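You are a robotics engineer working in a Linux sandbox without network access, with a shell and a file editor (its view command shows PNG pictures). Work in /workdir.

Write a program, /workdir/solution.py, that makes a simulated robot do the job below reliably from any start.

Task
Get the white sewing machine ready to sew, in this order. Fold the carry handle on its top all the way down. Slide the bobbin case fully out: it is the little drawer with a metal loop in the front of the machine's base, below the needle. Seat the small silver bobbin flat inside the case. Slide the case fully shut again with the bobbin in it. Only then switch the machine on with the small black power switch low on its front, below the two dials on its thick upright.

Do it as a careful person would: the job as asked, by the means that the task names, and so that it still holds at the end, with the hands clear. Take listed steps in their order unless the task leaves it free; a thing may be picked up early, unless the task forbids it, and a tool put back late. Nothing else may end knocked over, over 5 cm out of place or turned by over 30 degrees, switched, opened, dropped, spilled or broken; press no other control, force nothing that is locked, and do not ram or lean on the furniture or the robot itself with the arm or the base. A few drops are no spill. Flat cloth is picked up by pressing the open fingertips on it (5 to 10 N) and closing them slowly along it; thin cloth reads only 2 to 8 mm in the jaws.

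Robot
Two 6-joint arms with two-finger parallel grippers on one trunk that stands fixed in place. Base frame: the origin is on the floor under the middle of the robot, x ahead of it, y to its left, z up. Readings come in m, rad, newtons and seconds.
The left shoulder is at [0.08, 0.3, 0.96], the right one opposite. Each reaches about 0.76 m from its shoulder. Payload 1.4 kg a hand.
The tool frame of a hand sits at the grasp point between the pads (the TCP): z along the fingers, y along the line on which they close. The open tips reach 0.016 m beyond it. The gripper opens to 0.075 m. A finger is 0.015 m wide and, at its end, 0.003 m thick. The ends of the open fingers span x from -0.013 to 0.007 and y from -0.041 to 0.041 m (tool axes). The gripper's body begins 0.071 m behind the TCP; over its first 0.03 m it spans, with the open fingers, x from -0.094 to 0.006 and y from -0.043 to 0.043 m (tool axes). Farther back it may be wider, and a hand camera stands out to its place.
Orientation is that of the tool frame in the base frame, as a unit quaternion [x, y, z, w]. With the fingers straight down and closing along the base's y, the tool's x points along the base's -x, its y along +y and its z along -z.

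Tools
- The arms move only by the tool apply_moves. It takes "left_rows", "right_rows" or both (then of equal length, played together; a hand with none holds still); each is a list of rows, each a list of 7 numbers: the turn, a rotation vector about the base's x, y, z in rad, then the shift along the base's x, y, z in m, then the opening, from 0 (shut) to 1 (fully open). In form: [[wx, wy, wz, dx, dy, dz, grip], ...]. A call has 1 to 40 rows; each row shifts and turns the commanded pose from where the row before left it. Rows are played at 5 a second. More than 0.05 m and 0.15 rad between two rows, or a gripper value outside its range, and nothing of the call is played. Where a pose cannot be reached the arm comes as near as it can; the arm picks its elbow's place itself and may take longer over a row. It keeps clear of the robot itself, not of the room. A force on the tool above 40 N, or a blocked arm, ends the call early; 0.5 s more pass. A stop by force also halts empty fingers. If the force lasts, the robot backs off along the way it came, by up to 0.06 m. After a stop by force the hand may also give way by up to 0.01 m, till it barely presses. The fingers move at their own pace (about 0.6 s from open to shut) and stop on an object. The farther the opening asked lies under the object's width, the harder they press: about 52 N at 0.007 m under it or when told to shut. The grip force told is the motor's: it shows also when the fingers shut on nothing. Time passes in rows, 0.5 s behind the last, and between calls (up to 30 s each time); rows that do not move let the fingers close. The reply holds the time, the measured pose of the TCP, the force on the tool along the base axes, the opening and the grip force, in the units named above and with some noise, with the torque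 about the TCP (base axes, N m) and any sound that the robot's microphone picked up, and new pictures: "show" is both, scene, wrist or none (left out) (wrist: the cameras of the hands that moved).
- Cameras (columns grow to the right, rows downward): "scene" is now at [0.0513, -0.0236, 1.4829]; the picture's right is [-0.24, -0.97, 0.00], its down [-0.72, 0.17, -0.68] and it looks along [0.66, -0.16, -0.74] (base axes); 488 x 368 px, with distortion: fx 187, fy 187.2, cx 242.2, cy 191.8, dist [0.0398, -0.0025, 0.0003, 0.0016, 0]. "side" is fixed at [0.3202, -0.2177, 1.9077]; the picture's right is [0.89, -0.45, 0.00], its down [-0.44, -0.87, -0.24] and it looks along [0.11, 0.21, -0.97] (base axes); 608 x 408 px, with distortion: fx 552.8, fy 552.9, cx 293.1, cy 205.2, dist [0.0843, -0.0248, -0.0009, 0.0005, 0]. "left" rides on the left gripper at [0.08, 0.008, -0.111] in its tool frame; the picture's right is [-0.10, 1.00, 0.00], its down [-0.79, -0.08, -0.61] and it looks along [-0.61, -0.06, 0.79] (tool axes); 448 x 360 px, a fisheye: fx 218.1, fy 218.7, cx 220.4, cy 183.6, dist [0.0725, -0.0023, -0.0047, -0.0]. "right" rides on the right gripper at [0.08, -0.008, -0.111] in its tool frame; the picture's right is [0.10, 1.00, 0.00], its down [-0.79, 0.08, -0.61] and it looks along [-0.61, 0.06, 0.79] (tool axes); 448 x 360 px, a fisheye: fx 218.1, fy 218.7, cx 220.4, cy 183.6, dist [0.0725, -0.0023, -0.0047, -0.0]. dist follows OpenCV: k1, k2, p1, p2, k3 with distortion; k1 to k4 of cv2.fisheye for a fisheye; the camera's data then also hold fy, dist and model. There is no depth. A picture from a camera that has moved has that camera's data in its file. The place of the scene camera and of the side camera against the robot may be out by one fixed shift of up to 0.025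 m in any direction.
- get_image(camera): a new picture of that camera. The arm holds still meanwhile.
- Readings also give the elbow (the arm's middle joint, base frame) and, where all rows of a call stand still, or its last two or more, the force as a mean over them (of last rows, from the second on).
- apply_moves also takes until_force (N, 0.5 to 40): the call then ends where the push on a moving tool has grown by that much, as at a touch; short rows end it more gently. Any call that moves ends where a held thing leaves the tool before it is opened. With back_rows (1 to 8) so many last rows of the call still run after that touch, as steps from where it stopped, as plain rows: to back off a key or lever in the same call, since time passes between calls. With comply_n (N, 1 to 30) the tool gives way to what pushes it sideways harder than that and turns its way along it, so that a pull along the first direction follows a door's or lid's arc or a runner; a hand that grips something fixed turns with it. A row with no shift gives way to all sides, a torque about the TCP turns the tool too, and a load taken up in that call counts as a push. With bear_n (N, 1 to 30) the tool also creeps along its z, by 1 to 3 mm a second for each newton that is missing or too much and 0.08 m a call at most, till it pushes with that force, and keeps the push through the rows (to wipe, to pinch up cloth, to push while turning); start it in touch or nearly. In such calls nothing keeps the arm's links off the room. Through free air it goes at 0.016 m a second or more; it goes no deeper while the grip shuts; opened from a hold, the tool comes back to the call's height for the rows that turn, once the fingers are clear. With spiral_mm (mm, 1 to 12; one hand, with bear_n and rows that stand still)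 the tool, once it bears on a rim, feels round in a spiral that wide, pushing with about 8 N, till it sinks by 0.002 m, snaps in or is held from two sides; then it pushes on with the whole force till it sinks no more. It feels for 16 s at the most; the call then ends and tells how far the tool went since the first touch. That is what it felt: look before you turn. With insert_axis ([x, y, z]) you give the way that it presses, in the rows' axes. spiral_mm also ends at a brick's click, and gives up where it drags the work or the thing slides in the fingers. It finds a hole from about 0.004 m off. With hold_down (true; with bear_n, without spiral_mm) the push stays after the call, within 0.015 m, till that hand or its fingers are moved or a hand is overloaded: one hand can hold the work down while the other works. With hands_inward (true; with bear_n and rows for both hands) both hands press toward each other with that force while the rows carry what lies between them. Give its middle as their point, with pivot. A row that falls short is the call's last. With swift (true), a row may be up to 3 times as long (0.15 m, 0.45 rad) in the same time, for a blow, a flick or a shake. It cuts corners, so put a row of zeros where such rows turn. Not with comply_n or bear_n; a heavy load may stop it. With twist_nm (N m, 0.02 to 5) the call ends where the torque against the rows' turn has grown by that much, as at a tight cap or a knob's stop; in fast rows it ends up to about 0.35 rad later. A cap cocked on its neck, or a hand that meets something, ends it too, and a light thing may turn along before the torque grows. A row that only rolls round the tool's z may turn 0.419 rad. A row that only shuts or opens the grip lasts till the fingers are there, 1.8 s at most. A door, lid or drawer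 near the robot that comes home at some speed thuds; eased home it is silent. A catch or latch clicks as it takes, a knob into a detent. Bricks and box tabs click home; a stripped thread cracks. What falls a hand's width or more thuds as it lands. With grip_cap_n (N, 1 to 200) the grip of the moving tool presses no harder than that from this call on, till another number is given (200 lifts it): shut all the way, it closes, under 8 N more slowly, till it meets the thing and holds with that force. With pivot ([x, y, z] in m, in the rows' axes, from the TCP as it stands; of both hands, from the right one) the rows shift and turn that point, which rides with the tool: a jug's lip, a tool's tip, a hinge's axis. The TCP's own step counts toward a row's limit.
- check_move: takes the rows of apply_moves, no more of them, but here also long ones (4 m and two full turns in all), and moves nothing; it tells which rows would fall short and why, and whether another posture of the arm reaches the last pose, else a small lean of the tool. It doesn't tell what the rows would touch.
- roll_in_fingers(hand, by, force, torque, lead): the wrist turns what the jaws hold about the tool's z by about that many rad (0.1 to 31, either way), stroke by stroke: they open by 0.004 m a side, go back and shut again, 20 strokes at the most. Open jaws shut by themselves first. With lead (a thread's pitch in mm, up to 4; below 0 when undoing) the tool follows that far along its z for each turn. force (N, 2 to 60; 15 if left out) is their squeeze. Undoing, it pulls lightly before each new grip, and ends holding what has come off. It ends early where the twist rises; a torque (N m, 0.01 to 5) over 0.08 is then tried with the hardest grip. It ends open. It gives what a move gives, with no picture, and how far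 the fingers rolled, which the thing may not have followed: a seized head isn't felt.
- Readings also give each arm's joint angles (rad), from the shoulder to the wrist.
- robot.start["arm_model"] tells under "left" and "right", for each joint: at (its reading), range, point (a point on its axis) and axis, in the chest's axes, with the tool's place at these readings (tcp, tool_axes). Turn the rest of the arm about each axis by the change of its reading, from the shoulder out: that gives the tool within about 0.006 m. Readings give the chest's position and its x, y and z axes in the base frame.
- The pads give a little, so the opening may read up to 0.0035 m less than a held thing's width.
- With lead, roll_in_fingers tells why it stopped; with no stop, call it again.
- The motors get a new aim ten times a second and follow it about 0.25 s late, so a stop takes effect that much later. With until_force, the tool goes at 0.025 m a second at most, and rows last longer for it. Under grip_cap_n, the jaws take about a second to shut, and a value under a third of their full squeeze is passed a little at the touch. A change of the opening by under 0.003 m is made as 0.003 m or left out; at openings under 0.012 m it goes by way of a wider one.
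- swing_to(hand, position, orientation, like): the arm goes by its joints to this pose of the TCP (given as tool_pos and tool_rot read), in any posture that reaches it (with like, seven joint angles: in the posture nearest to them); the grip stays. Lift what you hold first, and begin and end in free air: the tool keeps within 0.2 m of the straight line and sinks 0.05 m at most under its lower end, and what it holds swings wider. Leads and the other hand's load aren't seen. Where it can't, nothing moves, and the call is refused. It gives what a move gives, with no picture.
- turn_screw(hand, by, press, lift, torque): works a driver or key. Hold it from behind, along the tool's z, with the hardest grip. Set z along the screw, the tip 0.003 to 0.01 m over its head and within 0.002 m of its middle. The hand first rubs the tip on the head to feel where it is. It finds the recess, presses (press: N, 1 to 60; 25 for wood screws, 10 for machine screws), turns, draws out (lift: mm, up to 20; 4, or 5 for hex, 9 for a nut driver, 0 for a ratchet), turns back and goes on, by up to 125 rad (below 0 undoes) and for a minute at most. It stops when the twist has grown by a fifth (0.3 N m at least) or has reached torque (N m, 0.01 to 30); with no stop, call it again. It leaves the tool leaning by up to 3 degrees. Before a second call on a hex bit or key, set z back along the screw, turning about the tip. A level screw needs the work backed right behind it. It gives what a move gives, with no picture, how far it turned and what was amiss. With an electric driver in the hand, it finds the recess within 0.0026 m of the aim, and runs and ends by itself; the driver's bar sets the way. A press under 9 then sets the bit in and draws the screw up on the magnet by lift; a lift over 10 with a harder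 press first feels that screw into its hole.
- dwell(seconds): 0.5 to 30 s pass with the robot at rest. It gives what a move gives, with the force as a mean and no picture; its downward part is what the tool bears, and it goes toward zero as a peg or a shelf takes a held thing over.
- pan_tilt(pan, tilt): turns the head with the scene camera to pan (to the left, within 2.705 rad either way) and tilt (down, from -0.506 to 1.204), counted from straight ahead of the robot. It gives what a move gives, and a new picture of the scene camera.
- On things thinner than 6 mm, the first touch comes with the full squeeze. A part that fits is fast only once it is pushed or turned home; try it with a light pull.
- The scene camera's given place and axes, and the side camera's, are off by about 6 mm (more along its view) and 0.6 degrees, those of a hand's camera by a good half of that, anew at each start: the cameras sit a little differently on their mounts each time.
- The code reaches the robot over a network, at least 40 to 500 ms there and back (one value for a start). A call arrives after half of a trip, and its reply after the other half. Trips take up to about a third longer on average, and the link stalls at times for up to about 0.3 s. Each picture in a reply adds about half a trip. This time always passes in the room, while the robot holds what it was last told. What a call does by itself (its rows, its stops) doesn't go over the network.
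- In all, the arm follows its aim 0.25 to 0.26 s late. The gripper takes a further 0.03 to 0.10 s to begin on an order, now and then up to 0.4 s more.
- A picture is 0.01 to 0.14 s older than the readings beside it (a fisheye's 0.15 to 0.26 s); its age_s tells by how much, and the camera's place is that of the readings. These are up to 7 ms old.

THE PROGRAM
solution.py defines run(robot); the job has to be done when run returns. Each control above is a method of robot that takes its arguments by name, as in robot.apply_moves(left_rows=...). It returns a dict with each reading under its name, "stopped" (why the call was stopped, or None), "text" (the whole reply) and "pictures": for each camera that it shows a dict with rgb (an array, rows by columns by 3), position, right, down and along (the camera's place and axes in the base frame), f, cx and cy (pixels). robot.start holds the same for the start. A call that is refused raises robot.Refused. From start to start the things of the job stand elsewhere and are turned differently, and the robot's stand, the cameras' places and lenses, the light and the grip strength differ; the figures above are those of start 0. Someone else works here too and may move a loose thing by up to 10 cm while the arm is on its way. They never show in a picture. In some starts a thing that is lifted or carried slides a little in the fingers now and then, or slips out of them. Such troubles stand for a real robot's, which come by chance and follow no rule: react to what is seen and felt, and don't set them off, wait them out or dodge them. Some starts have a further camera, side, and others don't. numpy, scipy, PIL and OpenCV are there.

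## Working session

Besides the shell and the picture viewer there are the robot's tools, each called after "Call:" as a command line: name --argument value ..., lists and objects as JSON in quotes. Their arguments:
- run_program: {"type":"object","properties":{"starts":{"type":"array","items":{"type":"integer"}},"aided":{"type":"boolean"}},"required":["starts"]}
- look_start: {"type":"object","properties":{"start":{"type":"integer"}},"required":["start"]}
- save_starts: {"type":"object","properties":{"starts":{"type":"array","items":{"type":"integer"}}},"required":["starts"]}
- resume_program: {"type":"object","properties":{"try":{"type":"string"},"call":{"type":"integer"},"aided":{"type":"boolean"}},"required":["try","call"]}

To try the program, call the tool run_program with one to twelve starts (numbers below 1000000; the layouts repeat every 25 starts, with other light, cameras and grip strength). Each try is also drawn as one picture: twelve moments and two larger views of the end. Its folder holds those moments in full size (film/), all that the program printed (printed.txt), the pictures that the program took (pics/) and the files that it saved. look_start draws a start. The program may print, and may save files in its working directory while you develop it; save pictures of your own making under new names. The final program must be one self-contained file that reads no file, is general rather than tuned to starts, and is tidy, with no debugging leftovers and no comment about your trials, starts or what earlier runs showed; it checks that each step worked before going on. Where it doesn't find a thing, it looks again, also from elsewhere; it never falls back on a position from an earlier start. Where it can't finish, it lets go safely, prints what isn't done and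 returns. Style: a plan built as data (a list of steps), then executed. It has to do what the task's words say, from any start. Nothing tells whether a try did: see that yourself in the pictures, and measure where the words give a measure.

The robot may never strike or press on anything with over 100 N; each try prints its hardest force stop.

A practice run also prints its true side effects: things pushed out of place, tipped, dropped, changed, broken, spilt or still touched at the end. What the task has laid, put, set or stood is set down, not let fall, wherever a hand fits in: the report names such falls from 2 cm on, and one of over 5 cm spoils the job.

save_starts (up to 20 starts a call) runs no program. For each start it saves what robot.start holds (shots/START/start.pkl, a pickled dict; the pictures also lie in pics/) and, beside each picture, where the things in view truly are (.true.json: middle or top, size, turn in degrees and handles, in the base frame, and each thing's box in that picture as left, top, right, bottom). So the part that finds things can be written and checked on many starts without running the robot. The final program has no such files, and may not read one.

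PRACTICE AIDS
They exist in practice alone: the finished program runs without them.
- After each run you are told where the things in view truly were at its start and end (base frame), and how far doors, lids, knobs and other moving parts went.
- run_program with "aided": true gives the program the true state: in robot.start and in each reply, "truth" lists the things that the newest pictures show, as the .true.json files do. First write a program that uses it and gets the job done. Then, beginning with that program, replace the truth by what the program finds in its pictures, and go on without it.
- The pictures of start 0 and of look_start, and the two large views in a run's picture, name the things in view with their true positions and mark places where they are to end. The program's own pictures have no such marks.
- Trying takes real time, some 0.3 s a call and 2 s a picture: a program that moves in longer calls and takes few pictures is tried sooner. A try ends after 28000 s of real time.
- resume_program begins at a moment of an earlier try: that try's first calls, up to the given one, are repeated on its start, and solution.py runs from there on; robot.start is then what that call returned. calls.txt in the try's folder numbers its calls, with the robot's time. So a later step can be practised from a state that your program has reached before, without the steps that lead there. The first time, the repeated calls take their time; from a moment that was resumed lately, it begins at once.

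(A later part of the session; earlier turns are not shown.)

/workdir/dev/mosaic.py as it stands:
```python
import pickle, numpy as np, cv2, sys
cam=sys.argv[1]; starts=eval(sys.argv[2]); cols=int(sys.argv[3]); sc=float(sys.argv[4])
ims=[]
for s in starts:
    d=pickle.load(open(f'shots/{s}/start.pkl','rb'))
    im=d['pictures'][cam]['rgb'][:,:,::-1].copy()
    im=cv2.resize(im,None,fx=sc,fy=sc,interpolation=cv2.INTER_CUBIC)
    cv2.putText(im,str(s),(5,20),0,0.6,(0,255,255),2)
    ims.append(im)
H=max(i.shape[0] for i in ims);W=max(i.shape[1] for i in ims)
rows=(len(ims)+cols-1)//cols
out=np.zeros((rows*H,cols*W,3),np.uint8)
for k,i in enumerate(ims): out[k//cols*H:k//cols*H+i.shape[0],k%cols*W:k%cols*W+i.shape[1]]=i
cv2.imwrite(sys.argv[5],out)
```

View /workdir/dev/m_scene.png

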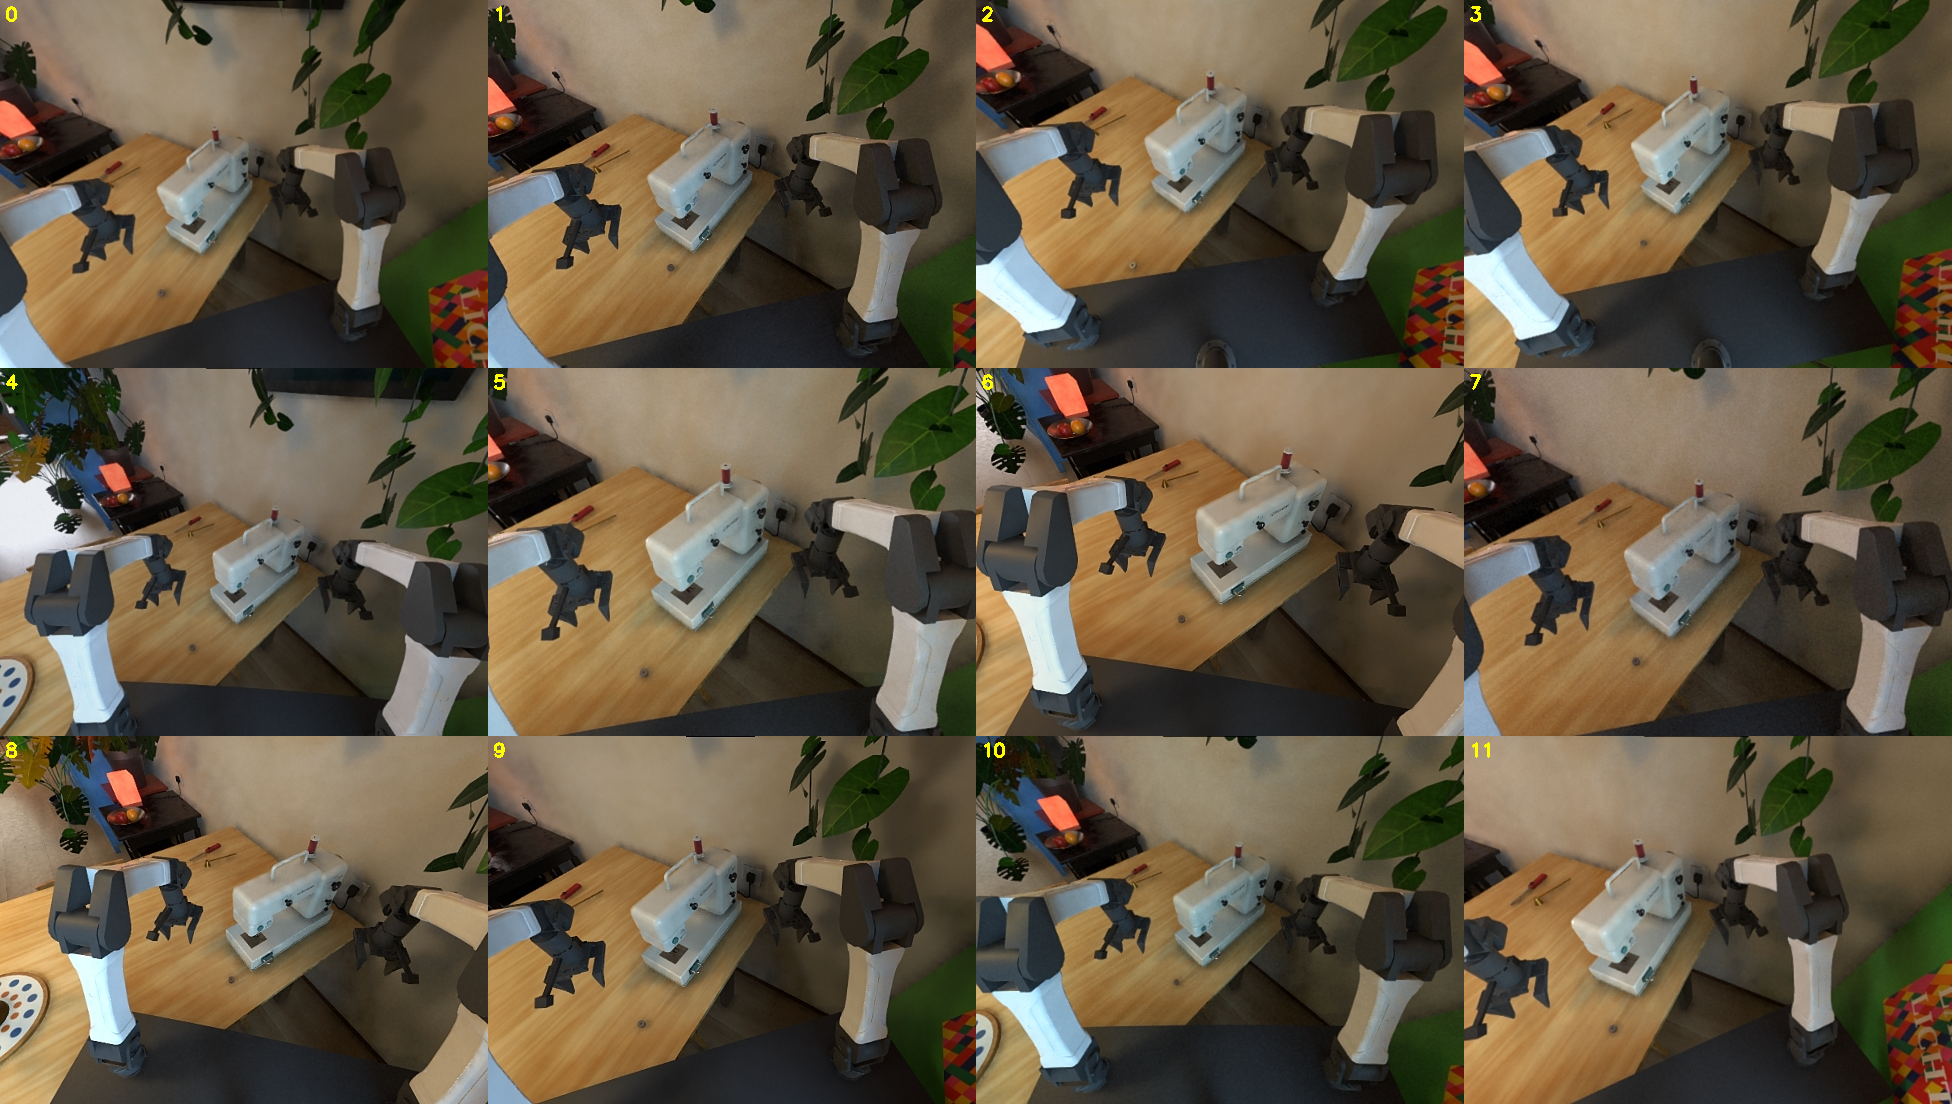

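View /workdir/dev/m_side.png

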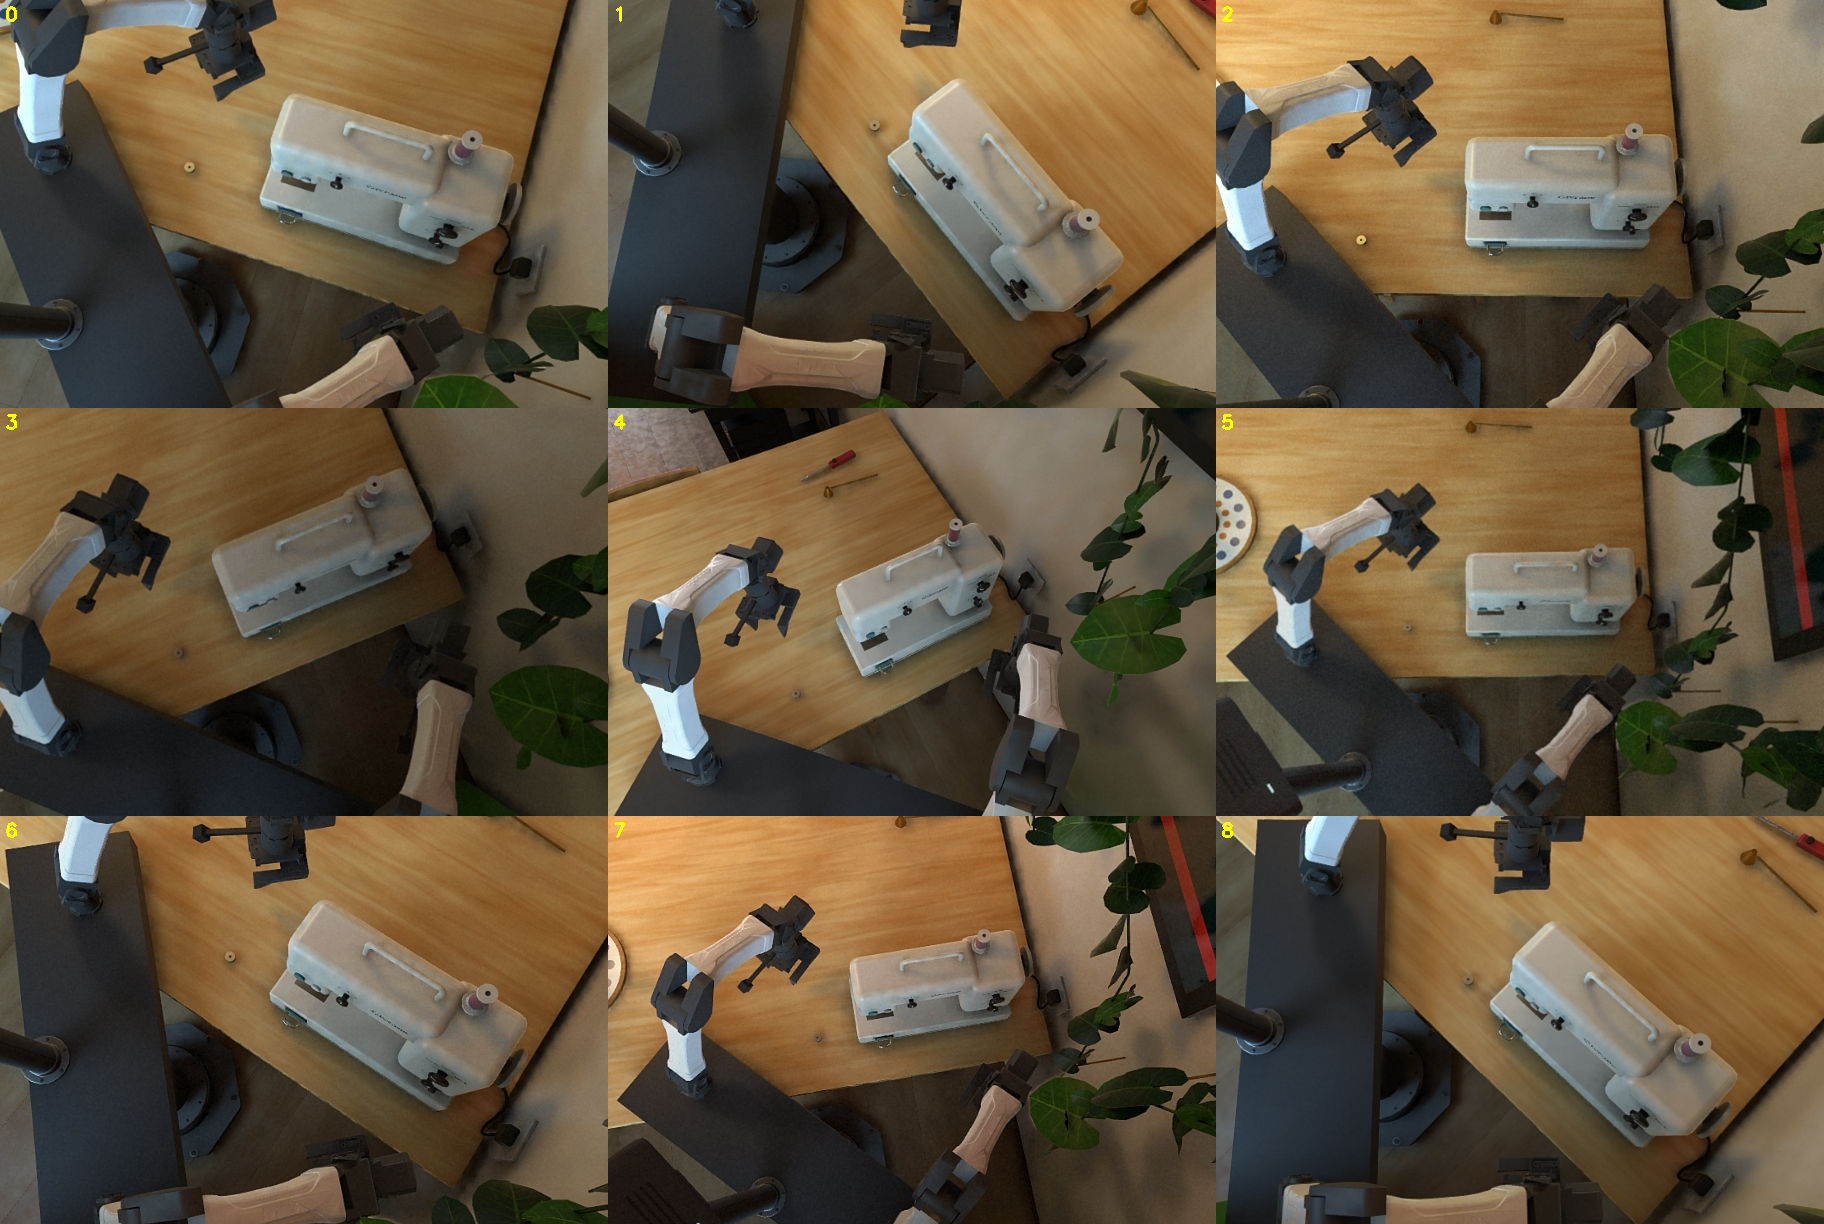

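View /workdir/dev/s1.png

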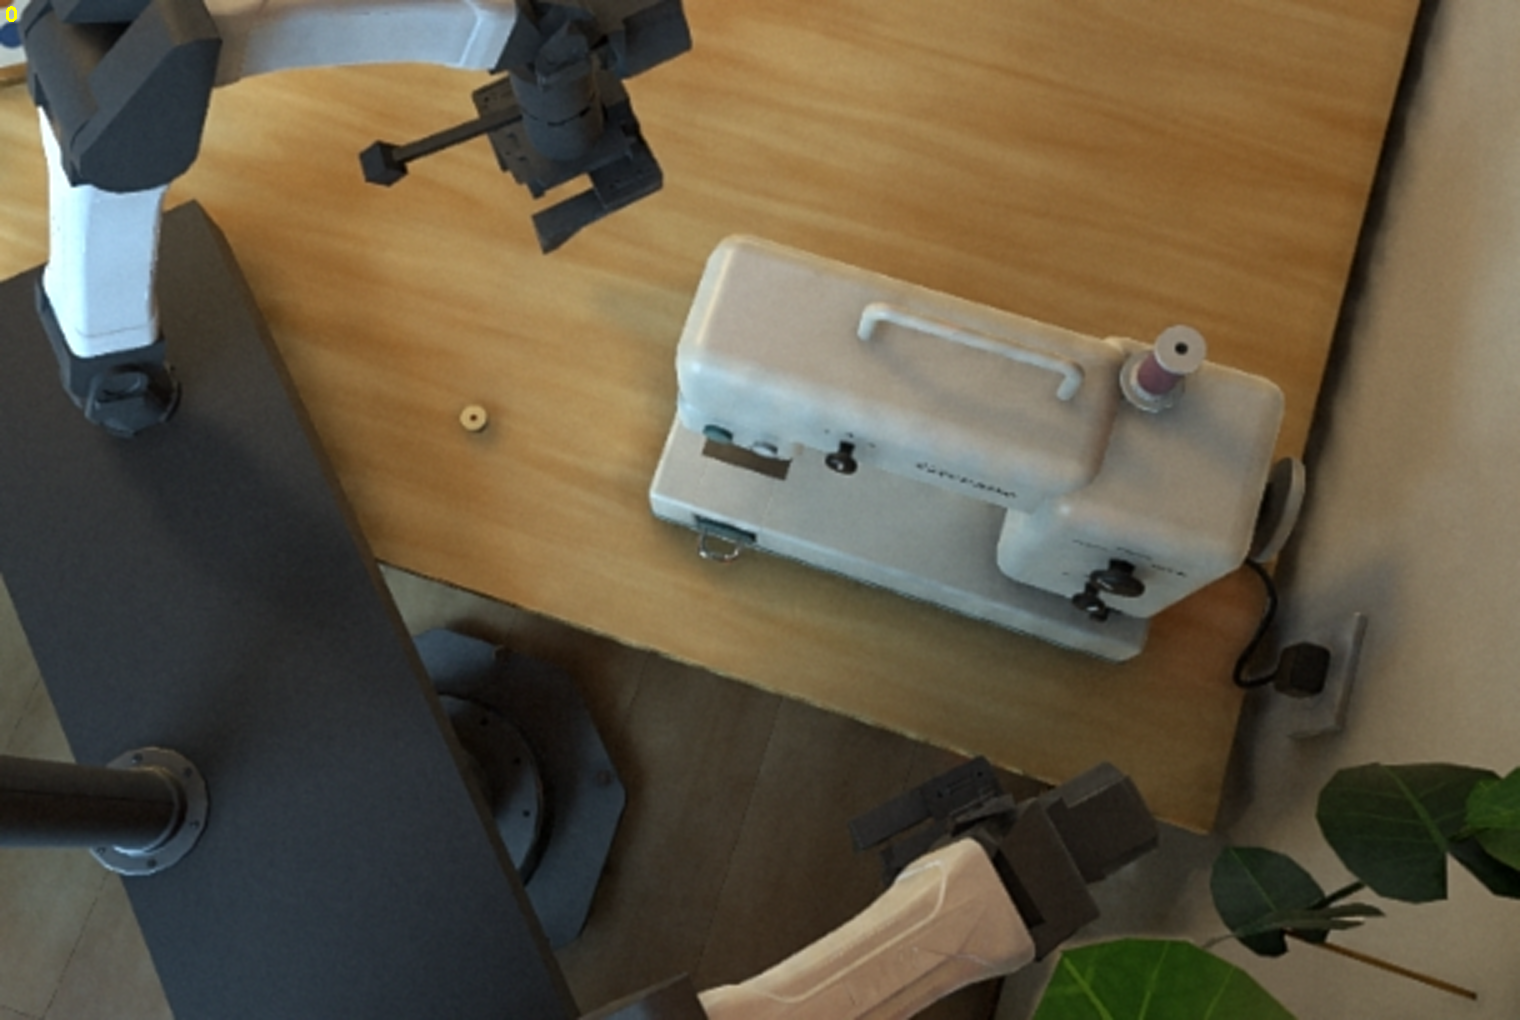

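```bash
cd /workdir; cat > dev/survey2.py <<'E'
import pickle, json, glob, numpy as np, sys
from collections import defaultdict
acc=defaultdict(list)
for s in range(40):
    T={}
    for f in glob.glob(f'shots/{s}/pics/*.true.json'):
        for t in json.load(open(f))['things']: T[t['name']]=t
    m=T['sewing machine']; a=np.radians(m['yaw']); R=np.array([[np.cos(a),-np.sin(a),0],[np.sin(a),np.cos(a),0],[0,0,1]])
    o=np.array([*m['centre'][:2],m['foot_top_z'][0]])
    for n,t in T.items():
        for k in ['centre','top','pivot']:
            if k in t: acc[n,k].append(R.T@(np.array(t[k])-o))
        if 'handles' in t: acc[n,'h'].append(R.T@(np.array(t['handles'][0])-o))
        if 'axis' in t: acc[n,'axis'].append(R.T@(np.array(t['axis'])))
        if 'shut_open' in t: acc[n,'so'].append(t['shut_open']+[t['now']])
for k,v in sorted(acc.items()):
    v=np.array(v); print(k,len(v),np.round(v.mean(0),4),np.round(v.max(0)-v.min(0),4))
v=np.array(acc['bobbin','centre']); print(v.min(0),v.max(0))
E
python3 dev/survey2.py;  python3 dev/mosaic.py scene "[14,16,17,19,21,23,24,12,20]" 3 1.3 dev/m_scene.png; python3 -c "
import pickle,numpy as np
for s in range(0,40,3):
    d=pickle.load(open(f'shots/{s}/start.pkl','rb'))
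    for c in ['scene','left','right','side']:
        p=d['pictures'][c]; print(s,c,p['rgb'].shape,p['f'],p['position'],p['dist'])
"
```

```text
('bobbin', 'centre') 40 [-0.3525 -0.0587  0.006 ] [0.169  0.0424 0.    ]
('bobbin case', 'axis') 40 [-0.     -1.0041  0.    ] [0. 0. 0.]
('bobbin case', 'centre') 40 [-0.1351 -0.0685  0.036 ] [0.     0.0014 0.    ]
('bobbin case', 'h') 40 [-0.1351 -0.1096  0.043 ] [0. 0. 0.]
('bobbin case', 'so') 40 [0.    0.052 0.   ] [0. 0. 0.]
('presser foot lever', 'axis') 40 [ 0.  0. -1.] [0. 0. 0.]
('presser foot lever', 'centre') 40 [-0.1111  0.0037  0.128 ] [0.0007 0.0014 0.    ]
('presser foot lever', 'h') 40 [-0.0695  0.0057  0.139 ] [0.0014 0.0007 0.    ]
('presser foot lever', 'so') 40 [0.    0.012 0.   ] [0. 0. 0.]
('sewing machine', 'centre') 40 [0.    0.    0.146] [0. 0. 0.]
('sewing machine bobbin case', 'top') 40 [-0.1351 -0.0557  0.033 ] [0.0007 0.0014 0.    ]
('sewing machine carry handle', 'axis') 40 [ 1.0041 -0.      0.    ] [0. 0. 0.]
('sewing machine carry handle', 'centre') 40 [-0.0049  0.0093  0.325 ] [0.     0.0014 0.    ]
('sewing machine carry handle', 'h') 40 [0.     0.0099 0.335 ] [0. 0. 0.]
('sewing machine carry handle', 'pivot') 40 [0.     0.0099 0.294 ] [0. 0. 0.]
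('sewing machine carry handle', 'so') 40 [ 0. 85.  0.] [0. 0. 0.]
('sewing machine cord', 'centre') 40 [ 0.2715 -0.017   0.019 ] [0. 0. 0.]
('sewing machine handwheel', 'axis') 40 [ 1.0041 -0.      0.    ] [0. 0. 0.]
('sewing machine handwheel', 'centre') 40 [ 0.2164 -0.      0.225 ] [0. 0. 0.]
('sewing machine handwheel', 'h') 40 [ 0.2205 -0.      0.225 ] [0.0007 0.0014 0.    ]
('sewing machine handwheel', 'pivot') 40 [ 0.2    -0.0005  0.225 ] [0.0007 0.0014 0.    ]
('sewing machine handwheel', 'so') 40 [  0. 360.   0.] [0. 0. 0.]
('sewing machine length dial', 'axis') 40 [0.     1.0041 0.    ] [0. 0. 0.]
('sewing machine length dial', 'centre') 40 [ 0.135  -0.0772  0.15  ] [0.0007 0.0007 0.    ]
('sewing machine length dial', 'h') 40 [ 0.135  -0.0811  0.15  ] [0.0007 0.0014 0.    ]
('sewing machine length dial', 'pivot') 40 [ 0.135  -0.0656  0.15  ] [0.0007 0.0014 0.    ]
('sewing machine length dial', 'so') 40 [  0. 150. 100.] [0. 0. 0.]
('sewing machine plug', 'centre') 40 [ 0.309 -0.07   0.11 ] [0. 0. 0.]
('sewing machine power', 'axis') 21 [ 1.0041 -0.      0.    ] [0. 0. 0.]
('sewing machine power', 'centre') 21 [ 0.1549 -0.0714  0.095 ] [0. 0. 0.]
('sewing machine power', 'h') 21 [ 0.1553 -0.0733  0.095 ] [0.0007 0.0007 0.    ]
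('sewing machine power', 'so') 21 [0.   0.01 0.  ] [0. 0. 0.]
('sewing machine reverse key', 'axis') 40 [0.     1.0041 0.    ] [0. 0. 0.]
('sewing machine reverse key', 'centre') 40 [-0.1148 -0.0523  0.185 ] [0.0014 0.0007 0.    ]
('sewing machine reverse key', 'h') 40 [-0.1147 -0.0552  0.185 ] [0.0007 0.0014 0.    ]
('sewing machine reverse key', 'so') 40 [0.    0.003 0.   ] [0. 0. 0.]
('sewing machine start key', 'axis') 40 [0.     1.0041 0.    ] [0. 0. 0.]
('sewing machine start key', 'centre') 40 [-0.15   -0.0523  0.185 ] [0.0007 0.0007 0.    ]
('sewing machine start key', 'h') 40 [-0.15   -0.0551  0.185 ] [0.0007 0.0007 0.    ]
('sewing machine start key', 'so') 40 [0.    0.003 0.   ] [0. 0. 0.]
('sewing machine stitch dial', 'axis') 40 [0.     1.0041 0.    ] [0. 0. 0.]
('sewing machine stitch dial', 'centre') 40 [ 0.135  -0.0783  0.225 ] [0.0007 0.0014 0.    ]
('sewing machine stitch dial', 'h') 40 [ 0.135  -0.0811  0.225 ] [0.0007 0.0014 0.    ]
('sewing machine stitch dial', 'pivot') 40 [ 0.135  -0.0656  0.225 ] [0.0007 0.0014 0.    ]
('sewing machine stitch dial', 'so') 40 [  0. 110.   0.] [0. 0. 0.]
('sewing machine tension dial', 'axis') 40 [0.     1.0041 0.    ] [0. 0. 0.]
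('sewing machine tension dial', 'centre') 40 [-0.0601 -0.0628  0.25  ] [0.     0.0014 0.    ]
('sewing machine tension dial', 'h') 40 [-0.0601 -0.0657  0.25  ] [0.0007 0.0014 0.    ]
('sewing machine tension dial', 'pivot') 40 [-0.0601 -0.0502  0.25  ] [0. 0. 0.]
('sewing machine tension dial', 'so') 40 [  0. 100.  50.] [0. 0. 0.]
('thread spool', 'centre') 40 [0.1097 0.0347 0.32  ] [0.0007 0.0007 0.    ]
[-0.44547727 -0.08202439  0.006     ] [-0.27647875 -0.03959798  0.006     ]
0 scene (368, 488, 3) 187.0 [ 0.0513 -0.0236  1.4829] [ 0.0398 -0.0025  0.0003  0.0016  0.    ]
0 left (360, 448, 3) 218.1 [0.3168 0.3083 0.9969] [ 0.0725 -0.0023 -0.0047 -0.    ]
0 right (360, 448, 3) 218.1 [ 0.3165 -0.3074  0.9954] [ 0.0725 -0.0023 -0.0047 -0.    ]
0 side (408, 608, 3) 552.8 [ 0.3202 -0.2177  1.9077] [ 0.0843 -0.0248 -0.0009  0.0005  0.    ]
3 scene (368, 488, 3) 189.6 [ 0.0375 -0.0155  1.4656] [ 0.0398 -0.0025  0.0003  0.0016  0.    ]
3 left (360, 448, 3) 218.1 [0.3155 0.3094 0.9968] [ 0.0725 -0.0023 -0.0047 -0.    ]
3 right (360, 448, 3) 218.1 [ 0.3168 -0.3087  0.9952] [ 0.0725 -0.0023 -0.0047 -0.    ]
3 side (408, 608, 3) 498.5 [ 0.3532 -0.0781  1.9215] [ 0.0843 -0.0248 -0.0009  0.0005  0.    ]
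6 scene (368, 488, 3) 243.2 [0.0449 0.0125 1.4724] [ 0.0398 -0.0025  0.0003  0.0016  0.    ]
6 left (360, 448, 3) 218.1 [0.3163 0.3057 0.9962] [ 0.0725 -0.0023 -0.0047 -0.    ]
6 right (360, 448, 3) 218.1 [ 0.3169 -0.3113  0.9957] [ 0.0725 -0.0023 -0.0047 -0.    ]
6 side (408, 608, 3) 552.8 [ 0.3701 -0.2294  1.8915] [ 0.0843 -0.0248 -0.0009  0.0005  0.    ]
9 scene (368, 488, 3) 220.3 [ 0.0473 -0.0237  1.4777] [ 0.0398 -0.0025  0.0003  0.0016  0.    ]
9 left (360, 448, 3) 218.1 [0.3177 0.3083 0.9975] [ 0.0725 -0.0023 -0.0047 -0.    ]
9 right (360, 448, 3) 218.1 [ 0.3172 -0.3092  0.9954] [ 0.0725 -0.0023 -0.0047 -0.    ]
9 side (408, 608, 3) 526.7 [ 0.3029 -0.242   1.8964] [ 0.0843 -0.0248 -0.0009  0.0005  0.    ]
12 scene (368, 488, 3) 191.0 [0.0372 0.021  1.4663] [ 0.0398 -0.0025  0.0003  0.0016  0.    ]
12 left (360, 448, 3) 218.1 [0.3163 0.3103 0.9966] [ 0.0725 -0.0023 -0.0047 -0.    ]
12 right (360, 448, 3) 218.1 [ 0.3163 -0.3077  0.9952] [ 0.0725 -0.0023 -0.0047 -0.    ]
12 side (408, 608, 3) 417.7 [0.0516 0.0403 1.8874] [ 0.0843 -0.0248 -0.0009  0.0005  0.    ]
15 scene (368, 488, 3) 252.7 [ 0.0427 -0.0194  1.4715] [ 0.0398 -0.0025  0.0003  0.0016  0.    ]
15 left (360, 448, 3) 218.1 [0.3162 0.3086 0.9969] [ 0.0725 -0.0023 -0.0047 -0.    ]
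15 right (360, 448, 3) 218.1 [ 0.3158 -0.3068  0.9951] [ 0.0725 -0.0023 -0.0047 -0.    ]
15 side (408, 608, 3) 408.8 [ 0.1799 -0.0883  1.8776] [ 0.0843 -0.0248 -0.0009  0.0005  0.    ]
18 scene (368, 488, 3) 246.2 [ 0.0436 -0.0191  1.4722] [ 0.0398 -0.0025  0.0003  0.0016  0.    ]
18 left (360, 448, 3) 218.1 [0.3184 0.3082 0.9959] [ 0.0725 -0.0023 -0.0047 -0.    ]
18 right (360, 448, 3) 218.1 [ 0.3146 -0.3088  0.9962] [ 0.0725 -0.0023 -0.0047 -0.    ]
18 side (408, 608, 3) 429.0 [ 0.2038 -0.0794  1.9089] [ 0.0843 -0.0248 -0.0009  0.0005  0.    ]
21 scene (368, 488, 3) 230.6 [ 0.044  -0.029   1.4757] [ 0.0398 -0.0025  0.0003  0.0016  0.    ]
21 left (360, 448, 3) 218.1 [0.3176 0.3108 0.9967] [ 0.0725 -0.0023 -0.0047 -0.    ]
21 right (360, 448, 3) 218.1 [ 0.3164 -0.3084  0.9951] [ 0.0725 -0.0023 -0.0047 -0.    ]
21 side (408, 608, 3) 552.8 [ 0.3588 -0.2854  1.9203] [ 0.0843 -0.0248 -0.0009  0.0005  0.    ]
24 scene (368, 488, 3) 213.8 [ 0.0406 -0.0334  1.4738] [ 0.0398 -0.0025  0.0003  0.0016  0.    ]
24 left (360, 448, 3) 218.1 [0.3175 0.3107 0.9972] [ 0.0725 -0.0023 -0.0047 -0.    ]
24 right (360, 448, 3) 218.1 [ 0.3174 -0.3084  0.9947] [ 0.0725 -0.0023 -0.0047 -0.    ]
24 side (408, 608, 3) 552.8 [ 0.4039 -0.3787  1.8836] [ 0.0843 -0.0248 -0.0009  0.0005  0.    ]
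27 scene (368, 488, 3) 192.9 [0.0462 0.0072 1.4733] [ 0.0398 -0.0025  0.0003  0.0016  0.    ]
27 left (360, 448, 3) 218.1 [0.3155 0.3102 1.0053] [ 0.0725 -0.0023 -0.0047 -0.    ]
27 right (360, 448, 3) 218.1 [ 0.3155 -0.307   0.9957] [ 0.0725 -0.0023 -0.0047 -0.    ]
27 side (408, 608, 3) 552.8 [ 0.3139 -0.2325  1.9231] [ 0.0843 -0.0248 -0.0009  0.0005  0.    ]
30 scene (368, 488, 3) 201.9 [0.0478 0.0192 1.4771] [ 0.0398 -0.0025  0.0003  0.0016  0.    ]
30 left (360, 448, 3) 218.1 [0.3166 0.3113 0.9973] [ 0.0725 -0.0023 -0.0047 -0.    ]
30 right (360, 448, 3) 218.1 [ 0.3167 -0.3085  0.9949] [ 0.0725 -0.0023 -0.0047 -0.    ]
30 side (408, 608, 3) 416.0 [ 0.186  -0.0402  1.8986] [ 0.0843 -0.0248 -0.0009  0.0005  0.    ]
33 scene (368, 488, 3) 245.6 [ 0.0458 -0.0274  1.4772] [ 0.0398 -0.0025  0.0003  0.0016  0.    ]
33 left (360, 448, 3) 218.1 [0.3172 0.3056 0.9963] [ 0.0725 -0.0023 -0.0047 -0.    ]
33 right (360, 448, 3) 218.1 [ 0.3178 -0.3089  0.995 ] [ 0.0725 -0.0023 -0.0047 -0.    ]
33 side (408, 608, 3) 498.7 [0.1965 0.1865 1.8463] [ 0.0843 -0.0248 -0.0009  0.0005  0.    ]
36 scene (368, 488, 3) 180.6 [0.0515 0.0174 1.4814] [ 0.0398 -0.0025  0.0003  0.0016  0.    ]
36 left (360, 448, 3) 218.1 [0.3174 0.3078 0.9967] [ 0.0725 -0.0023 -0.0047 -0.    ]
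36 right (360, 448, 3) 218.1 [ 0.3184 -0.3073  0.995 ] [ 0.0725 -0.0023 -0.0047 -0.    ]
36 side (408, 608, 3) 401.0 [ 0.167  -0.0423  1.8753] [ 0.0843 -0.0248 -0.0009  0.0005  0.    ]
39 scene (368, 488, 3) 244.2 [ 0.0431 -0.0325  1.476 ] [ 0.0398 -0.0025  0.0003  0.0016  0.    ]
39 left (360, 448, 3) 218.1 [0.3173 0.3066 0.9967] [ 0.0725 -0.0023 -0.0047 -0.    ]
39 right (360, 448, 3) 218.1 [ 0.3175 -0.3089  0.9954] [ 0.0725 -0.0023 -0.0047 -0.    ]
39 side (408, 608, 3) 552.8 [ 0.5395 -0.2914  1.9098] [ 0.0843 -0.0248 -0.0009  0.0005  0.    ]
```

View /workdir/dev/m_scene.png

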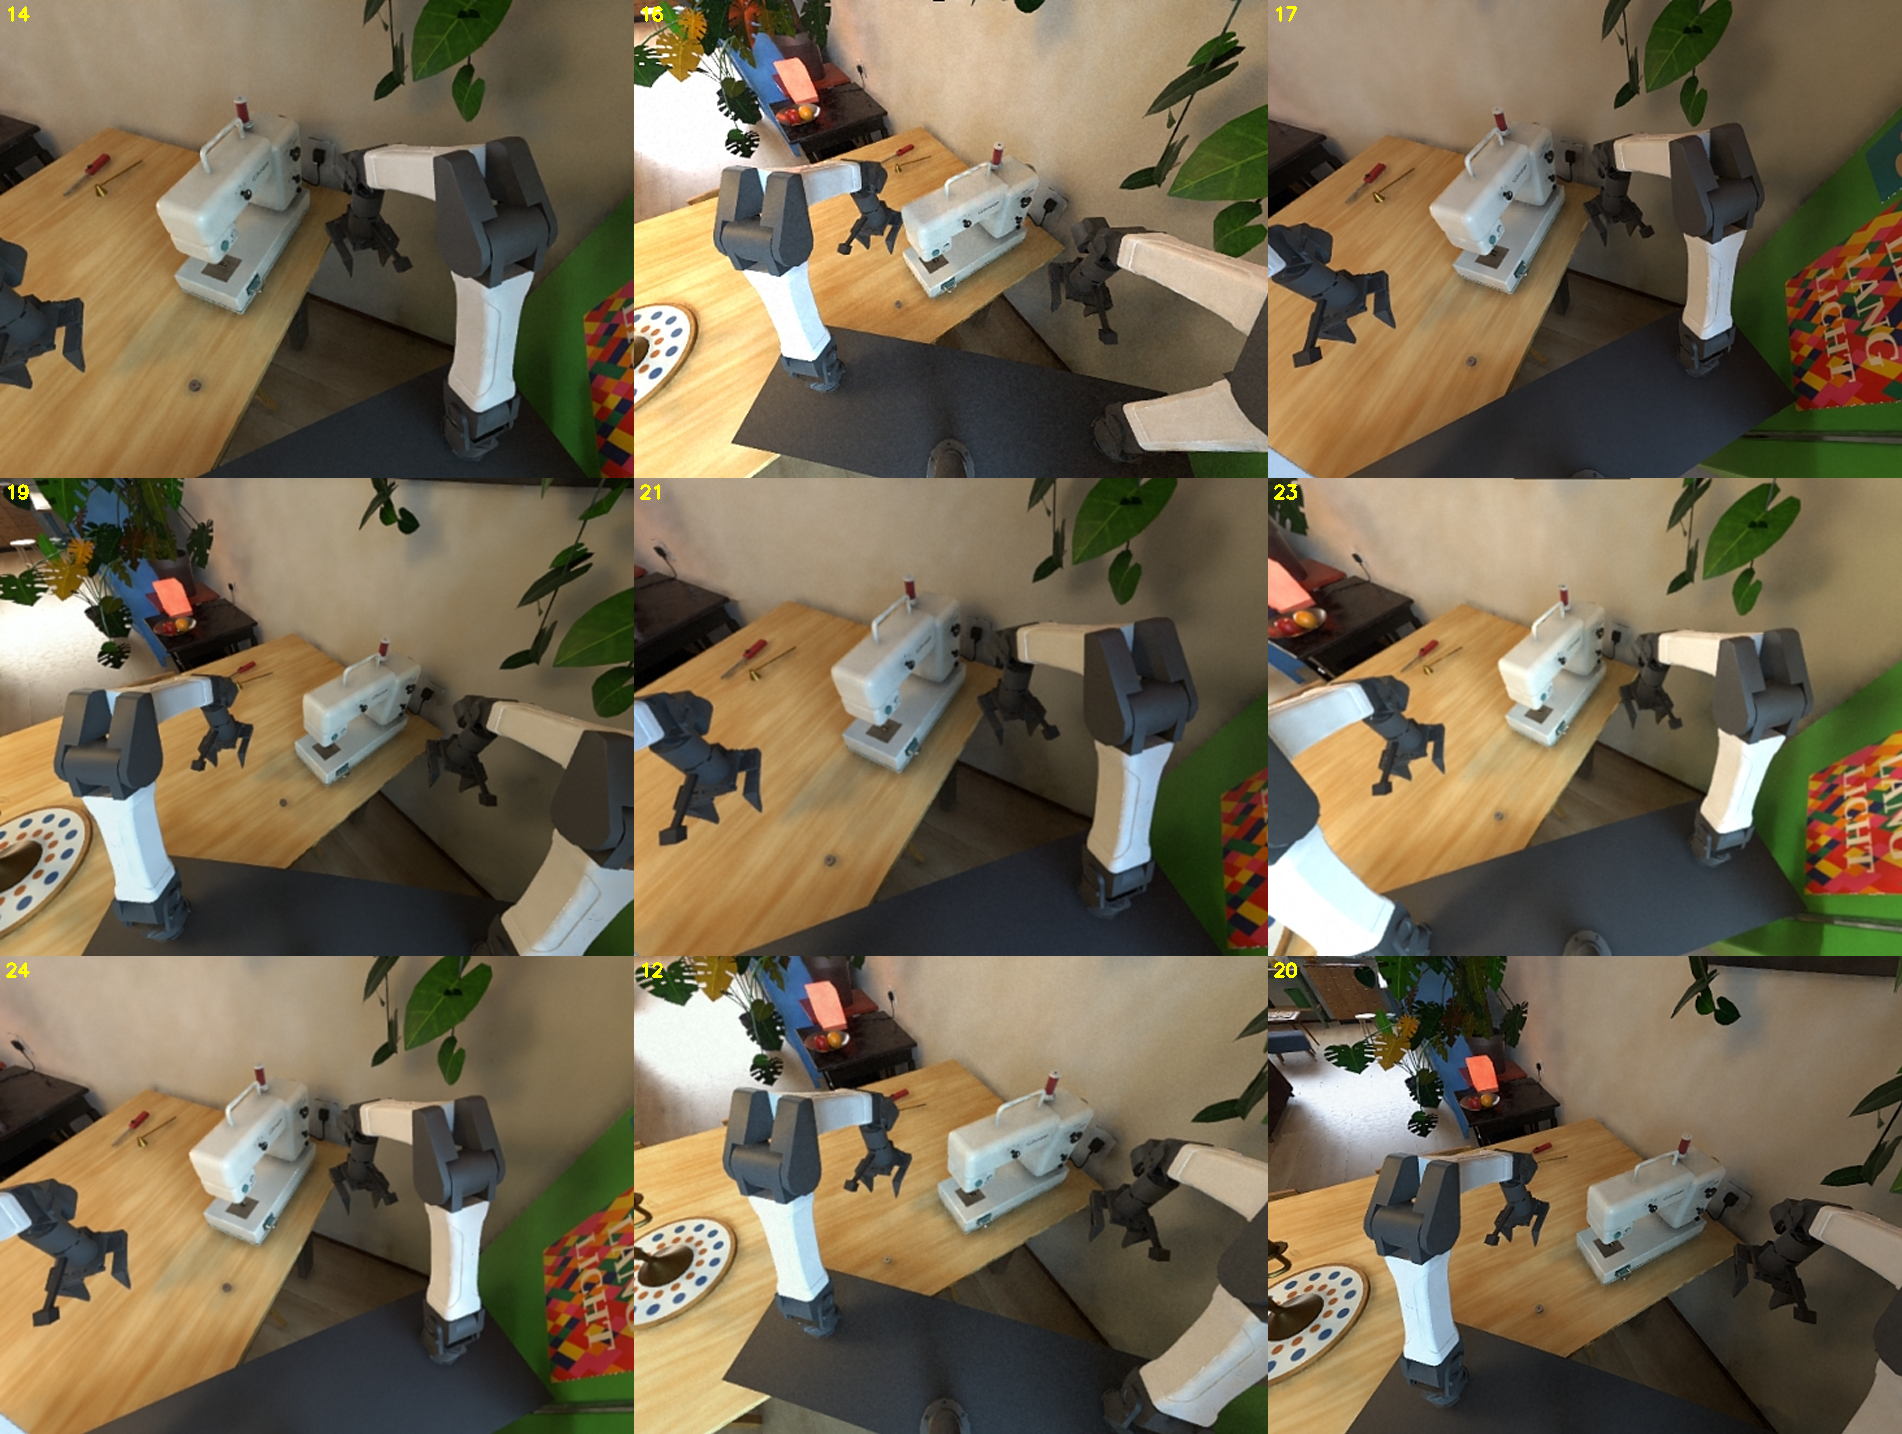

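```bash
cd /workdir
cat > dev/kin.py <<'E'
import numpy as np, pickle
from scipy.spatial.transform import Rotation as Rot
from scipy.optimize import least_squares
ST=pickle.load(open('/workdir/shots/0/start.pkl','rb'))
class Arm:
    def __init__(s,hand,start=ST):
        m=start['arm_model'][hand]; s.idx=[0,1,3,4,5,6]
        s.at=np.array(m['at'])[s.idx]; s.rng=np.array(m['range'])[s.idx]
        s.pt=np.array(m['point'])[s.idx]+[0,0,0.96]; ax=np.array(m['axis'])[s.idx]; s.ax=ax/np.linalg.norm(ax,axis=1)[:,None]
        s.tcp=np.array(m['tcp'])+[0,0,0.96]; s.R=Rot.from_matrix(np.array(m['tool_axes']).T).as_matrix()
    def fk(s,q,all=False):
        R=np.eye(3);t=np.zeros(3);P=[];A=[];Ts=[]
        for i in range(6):
            P.append(R@s.pt[i]+t);A.append(R@s.ax[i])
            Ri=Rot.from_rotvec(s.ax[i]*(q[i]-s.at[i])).as_matrix()
            t=t+R@(s.pt[i]-Ri@s.pt[i]);R=R@Ri;Ts.append((R,t))
        if all: return R@s.tcp+t,R@s.R,np.array(P),np.array(A),Ts
        return R@s.tcp+t,R@s.R
    def ik(s,p,R,q0=None):
        q=(s.at if q0 is None else q0).copy()
        for it in range(80):
            pp,RR,P,A,_=s.fk(q,True)
            e=np.r_[p-pp,0.3*Rot.from_matrix(R@RR.T).as_rotvec()]
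            if np.linalg.norm(e)<1e-5: break
            J=np.r_[np.cross(A,pp-P).T,0.3*A.T]
            d=J.T@np.linalg.solve(J@J.T+1e-4*np.eye(6),e)
            d*=min(1,0.4/np.abs(d).max())
            q=np.clip(q+d,s.rng[:,0],s.rng[:,1])
        return q,np.linalg.norm(e),np.minimum(q-s.rng[:,0],s.rng[:,1]-q).min()
def rz(a): return Rot.from_euler('z',a,degrees=True).as_matrix()
def tool(head,pitch,roll=0):
    "heading (deg from +x), pitch from straight down toward heading, roll about tool z"
    return rz(head)@Rot.from_euler('y',-pitch,degrees=True).as_matrix()@np.diag([-1.,1,-1])@rz(roll)
def mach(s): return rz(-45),np.array([0.58+s*.7071,-0.028-s*.7071,0.77])
if __name__=='__main__':
    np.set_printoptions(precision=2,suppress=True)
    for name,hand,p,o in [('look','right',[-0.05,-0.25,0.2],(90,45)),('look','right',[-0.135,-0.2,0.12],(90,30)),('loop','right',[-0.135,-0.1,0.045],(90,40)),('loop out','right',[-0.135,-0.16,0.045],(90,40)),
        ('place','left',[-0.135,-0.11,0.05],(0,30)),('place','left',[-0.135,-0.11,0.05],(20,30)),('pick','left',[-0.445,-0.06,0.015],(0,30)),('pick','left',[-0.345,-0.06,0.015],(0,30)),('pick','right',[-0.445,-0.06,0.015],(90,30)),
        ('handle','right',[0,0.03,0.335],(80,55)),('handle','right',[0,0.03,0.335],(80,40)),('handle','left',[0,0.03,0.335],(10,55)),('handle','left',[0,-0.03,0.31],(10,55)),('sw','right',[0.155,-0.08,0.095],(60,75)),('sw','right',[0.155,-0.08,0.095],(60,75,90)),('sw','right',[0.155,-0.08,0.095],(60,75,-90))]:
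        a=Arm(hand);print(name,hand,p,o)
        for s in (-.1,0,.1):
            R,t=mach(s);q,e,m=a.ik(R@np.array(p)+t,R@tool(*o));print('    ',s,q,'err %.3f margin %.2f'%(e,m))
E
python3 dev/kin.py
```

```text
look right [-0.05, -0.25, 0.2] (90, 45)
     -0.1 [ 0.67 -0.38  2.32  0.41  1.49 -0.08] err 0.000 margin 0.73
     0 [ 0.27 -0.23  2.21  0.44  1.22 -0.38] err 0.000 margin 0.84
     0.1 [-0.    0.02  1.96  0.54  1.04 -0.62] err 0.000 margin 1.00
look right [-0.135, -0.2, 0.12] (90, 30)
     -0.1 [0.97 0.13 2.1  0.4  1.66 0.16] err 0.000 margin 0.95
     0 [ 0.66  0.11  2.11  0.39  1.51 -0.11] err 0.000 margin 0.94
     0.1 [ 0.37  0.22  1.98  0.45  1.37 -0.37] err 0.000 margin 1.07
loop right [-0.135, -0.1, 0.045] (90, 40)
     -0.1 [ 0.94  0.52  1.99 -0.06  1.67  0.12] err 0.000 margin 1.06
     0 [ 0.68  0.51  2.   -0.07  1.5  -0.08] err 0.000 margin 1.05
     0.1 [ 0.44  0.58  1.88  0.02  1.35 -0.27] err 0.000 margin 1.17
loop out right [-0.135, -0.16, 0.045] (90, 40)
     -0.1 [ 0.97  0.34  2.27 -0.16  1.69  0.14] err 0.000 margin 0.79
     0 [ 0.66  0.34  2.28 -0.17  1.49 -0.09] err 0.000 margin 0.77
     0.1 [ 0.38  0.41  2.15 -0.08  1.31 -0.32] err 0.000 margin 0.91
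place left [-0.135, -0.11, 0.05] (0, 30)
     -0.1 [ 0.71  0.28  2.24  0.1   1.53 -0.07] err 0.000 margin 0.81
     0 [ 0.72  0.59  1.76  0.27  1.54 -0.05] err 0.000 margin 1.27
     0.1 [ 0.74  0.97  1.07  0.57  1.55 -0.04] err 0.000 margin 0.96
place left [-0.135, -0.11, 0.05] (20, 30)
     -0.1 [0.75 0.28 2.23 0.13 1.73 0.28] err 0.000 margin 0.83
     0 [0.76 0.6  1.74 0.3  1.73 0.28] err 0.000 margin 1.23
     0.1 [0.77 0.99 1.04 0.61 1.73 0.29] err 0.000 margin 0.92
pick left [-0.445, -0.06, 0.015] (0, 30)
     -0.1 [-0.66 -0.61  3.05  0.61  1.05 -1.43] err 0.005 margin 0.00
     0 [ 0.18 -0.31  2.99  0.01  1.28 -0.54] err 0.000 margin 0.06
     0.1 [ 0.44  0.09  2.68 -0.13  1.4  -0.3 ] err 0.000 margin 0.37
pick left [-0.345, -0.06, 0.015] (0, 30)
     -0.1 [ 0.18 -0.31  2.99  0.01  1.28 -0.54] err 0.000 margin 0.06
     0 [ 0.44  0.09  2.68 -0.13  1.4  -0.3 ] err 0.000 margin 0.37
     0.1 [ 0.55  0.38  2.29 -0.03  1.45 -0.21] err 0.000 margin 0.77
pick right [-0.445, -0.06, 0.015] (90, 30)
     -0.1 [1.47 1.53 0.09 1.08 1.89 0.61] err 0.024 margin 0.06
     0 [1.32 1.08 1.   0.6  1.83 0.47] err 0.000 margin 0.94
     0.1 [1.14 0.88 1.39 0.38 1.75 0.31] err 0.000 margin 1.16
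handle right [0, 0.03, 0.335] (80, 55)
     -0.1 [0.67 0.81 0.42 0.95 1.62 0.03] err 0.000 margin 0.38
     0 [ 0.47  0.99  0.11  1.08  1.46 -0.08] err 0.018 margin 0.07
     0.1 [ 0.3   1.07  0.03  1.08  1.32 -0.18] err 0.046 margin 0.00
handle right [0, 0.03, 0.335] (80, 40)
     -0.1 [0.66 0.91 0.22 1.25 1.61 0.04] err 0.056 margin 0.19
     0 [ 0.48  1.02  0.03  1.35  1.49 -0.1 ] err 0.073 margin 0.00
     0.1 [ 0.32  1.06  0.03  1.32  1.38 -0.22] err 0.102 margin 0.00
handle left [0, 0.03, 0.335] (10, 55)
     -0.1 [ 0.43  0.37  1.15  0.67  1.42 -0.11] err 0.000 margin 0.86
     0 [ 0.5   0.99  0.12  1.06  1.48 -0.07] err 0.022 margin 0.09
     0.1 [ 0.54  1.13  0.03  0.97  1.52 -0.04] err 0.093 margin 0.00
handle left [0, -0.03, 0.31] (10, 55)
     -0.1 [ 0.57  0.27  1.39  0.53  1.54 -0.02] err 0.000 margin 1.01
     0 [0.61 0.81 0.54 0.83 1.57 0.  ] err 0.000 margin 0.51
     0.1 [0.64 1.09 0.17 0.87 1.59 0.02] err 0.074 margin 0.14
sw right [0.155, -0.08, 0.095] (60, 75)
     -0.1 [ 0.37  0.6   2.18 -0.95  1.67  0.03] err 0.000 margin 0.59
     0 [ 0.16  0.72  1.93 -0.82  1.47 -0.03] err 0.000 margin 0.72
     0.1 [-0.01  0.9   1.56 -0.62  1.31 -0.07] err 0.000 margin 0.92
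sw right [0.155, -0.08, 0.095] (60, 75, 90)
     -0.1 [ 0.25  0.73  2.23 -1.13  1.56  1.57] err 0.000 margin 0.41
     0 [ 0.05  0.84  1.95 -0.95  1.37  1.52] err 0.000 margin 0.54
     0.1 [-0.1   1.02  1.53 -0.7   1.22  1.47] err 0.000 margin 0.59
sw right [0.155, -0.08, 0.095] (60, 75, -90)
     -0.1 [ 0.49  0.74  2.19 -1.09  1.79 -1.51] err 0.000 margin 0.44
     0 [ 0.26  0.82  1.99 -0.98  1.57 -1.57] err 0.000 margin 0.49
     0.1 [ 0.08  0.96  1.68 -0.8   1.39 -1.62] err 0.000 margin 0.44
```

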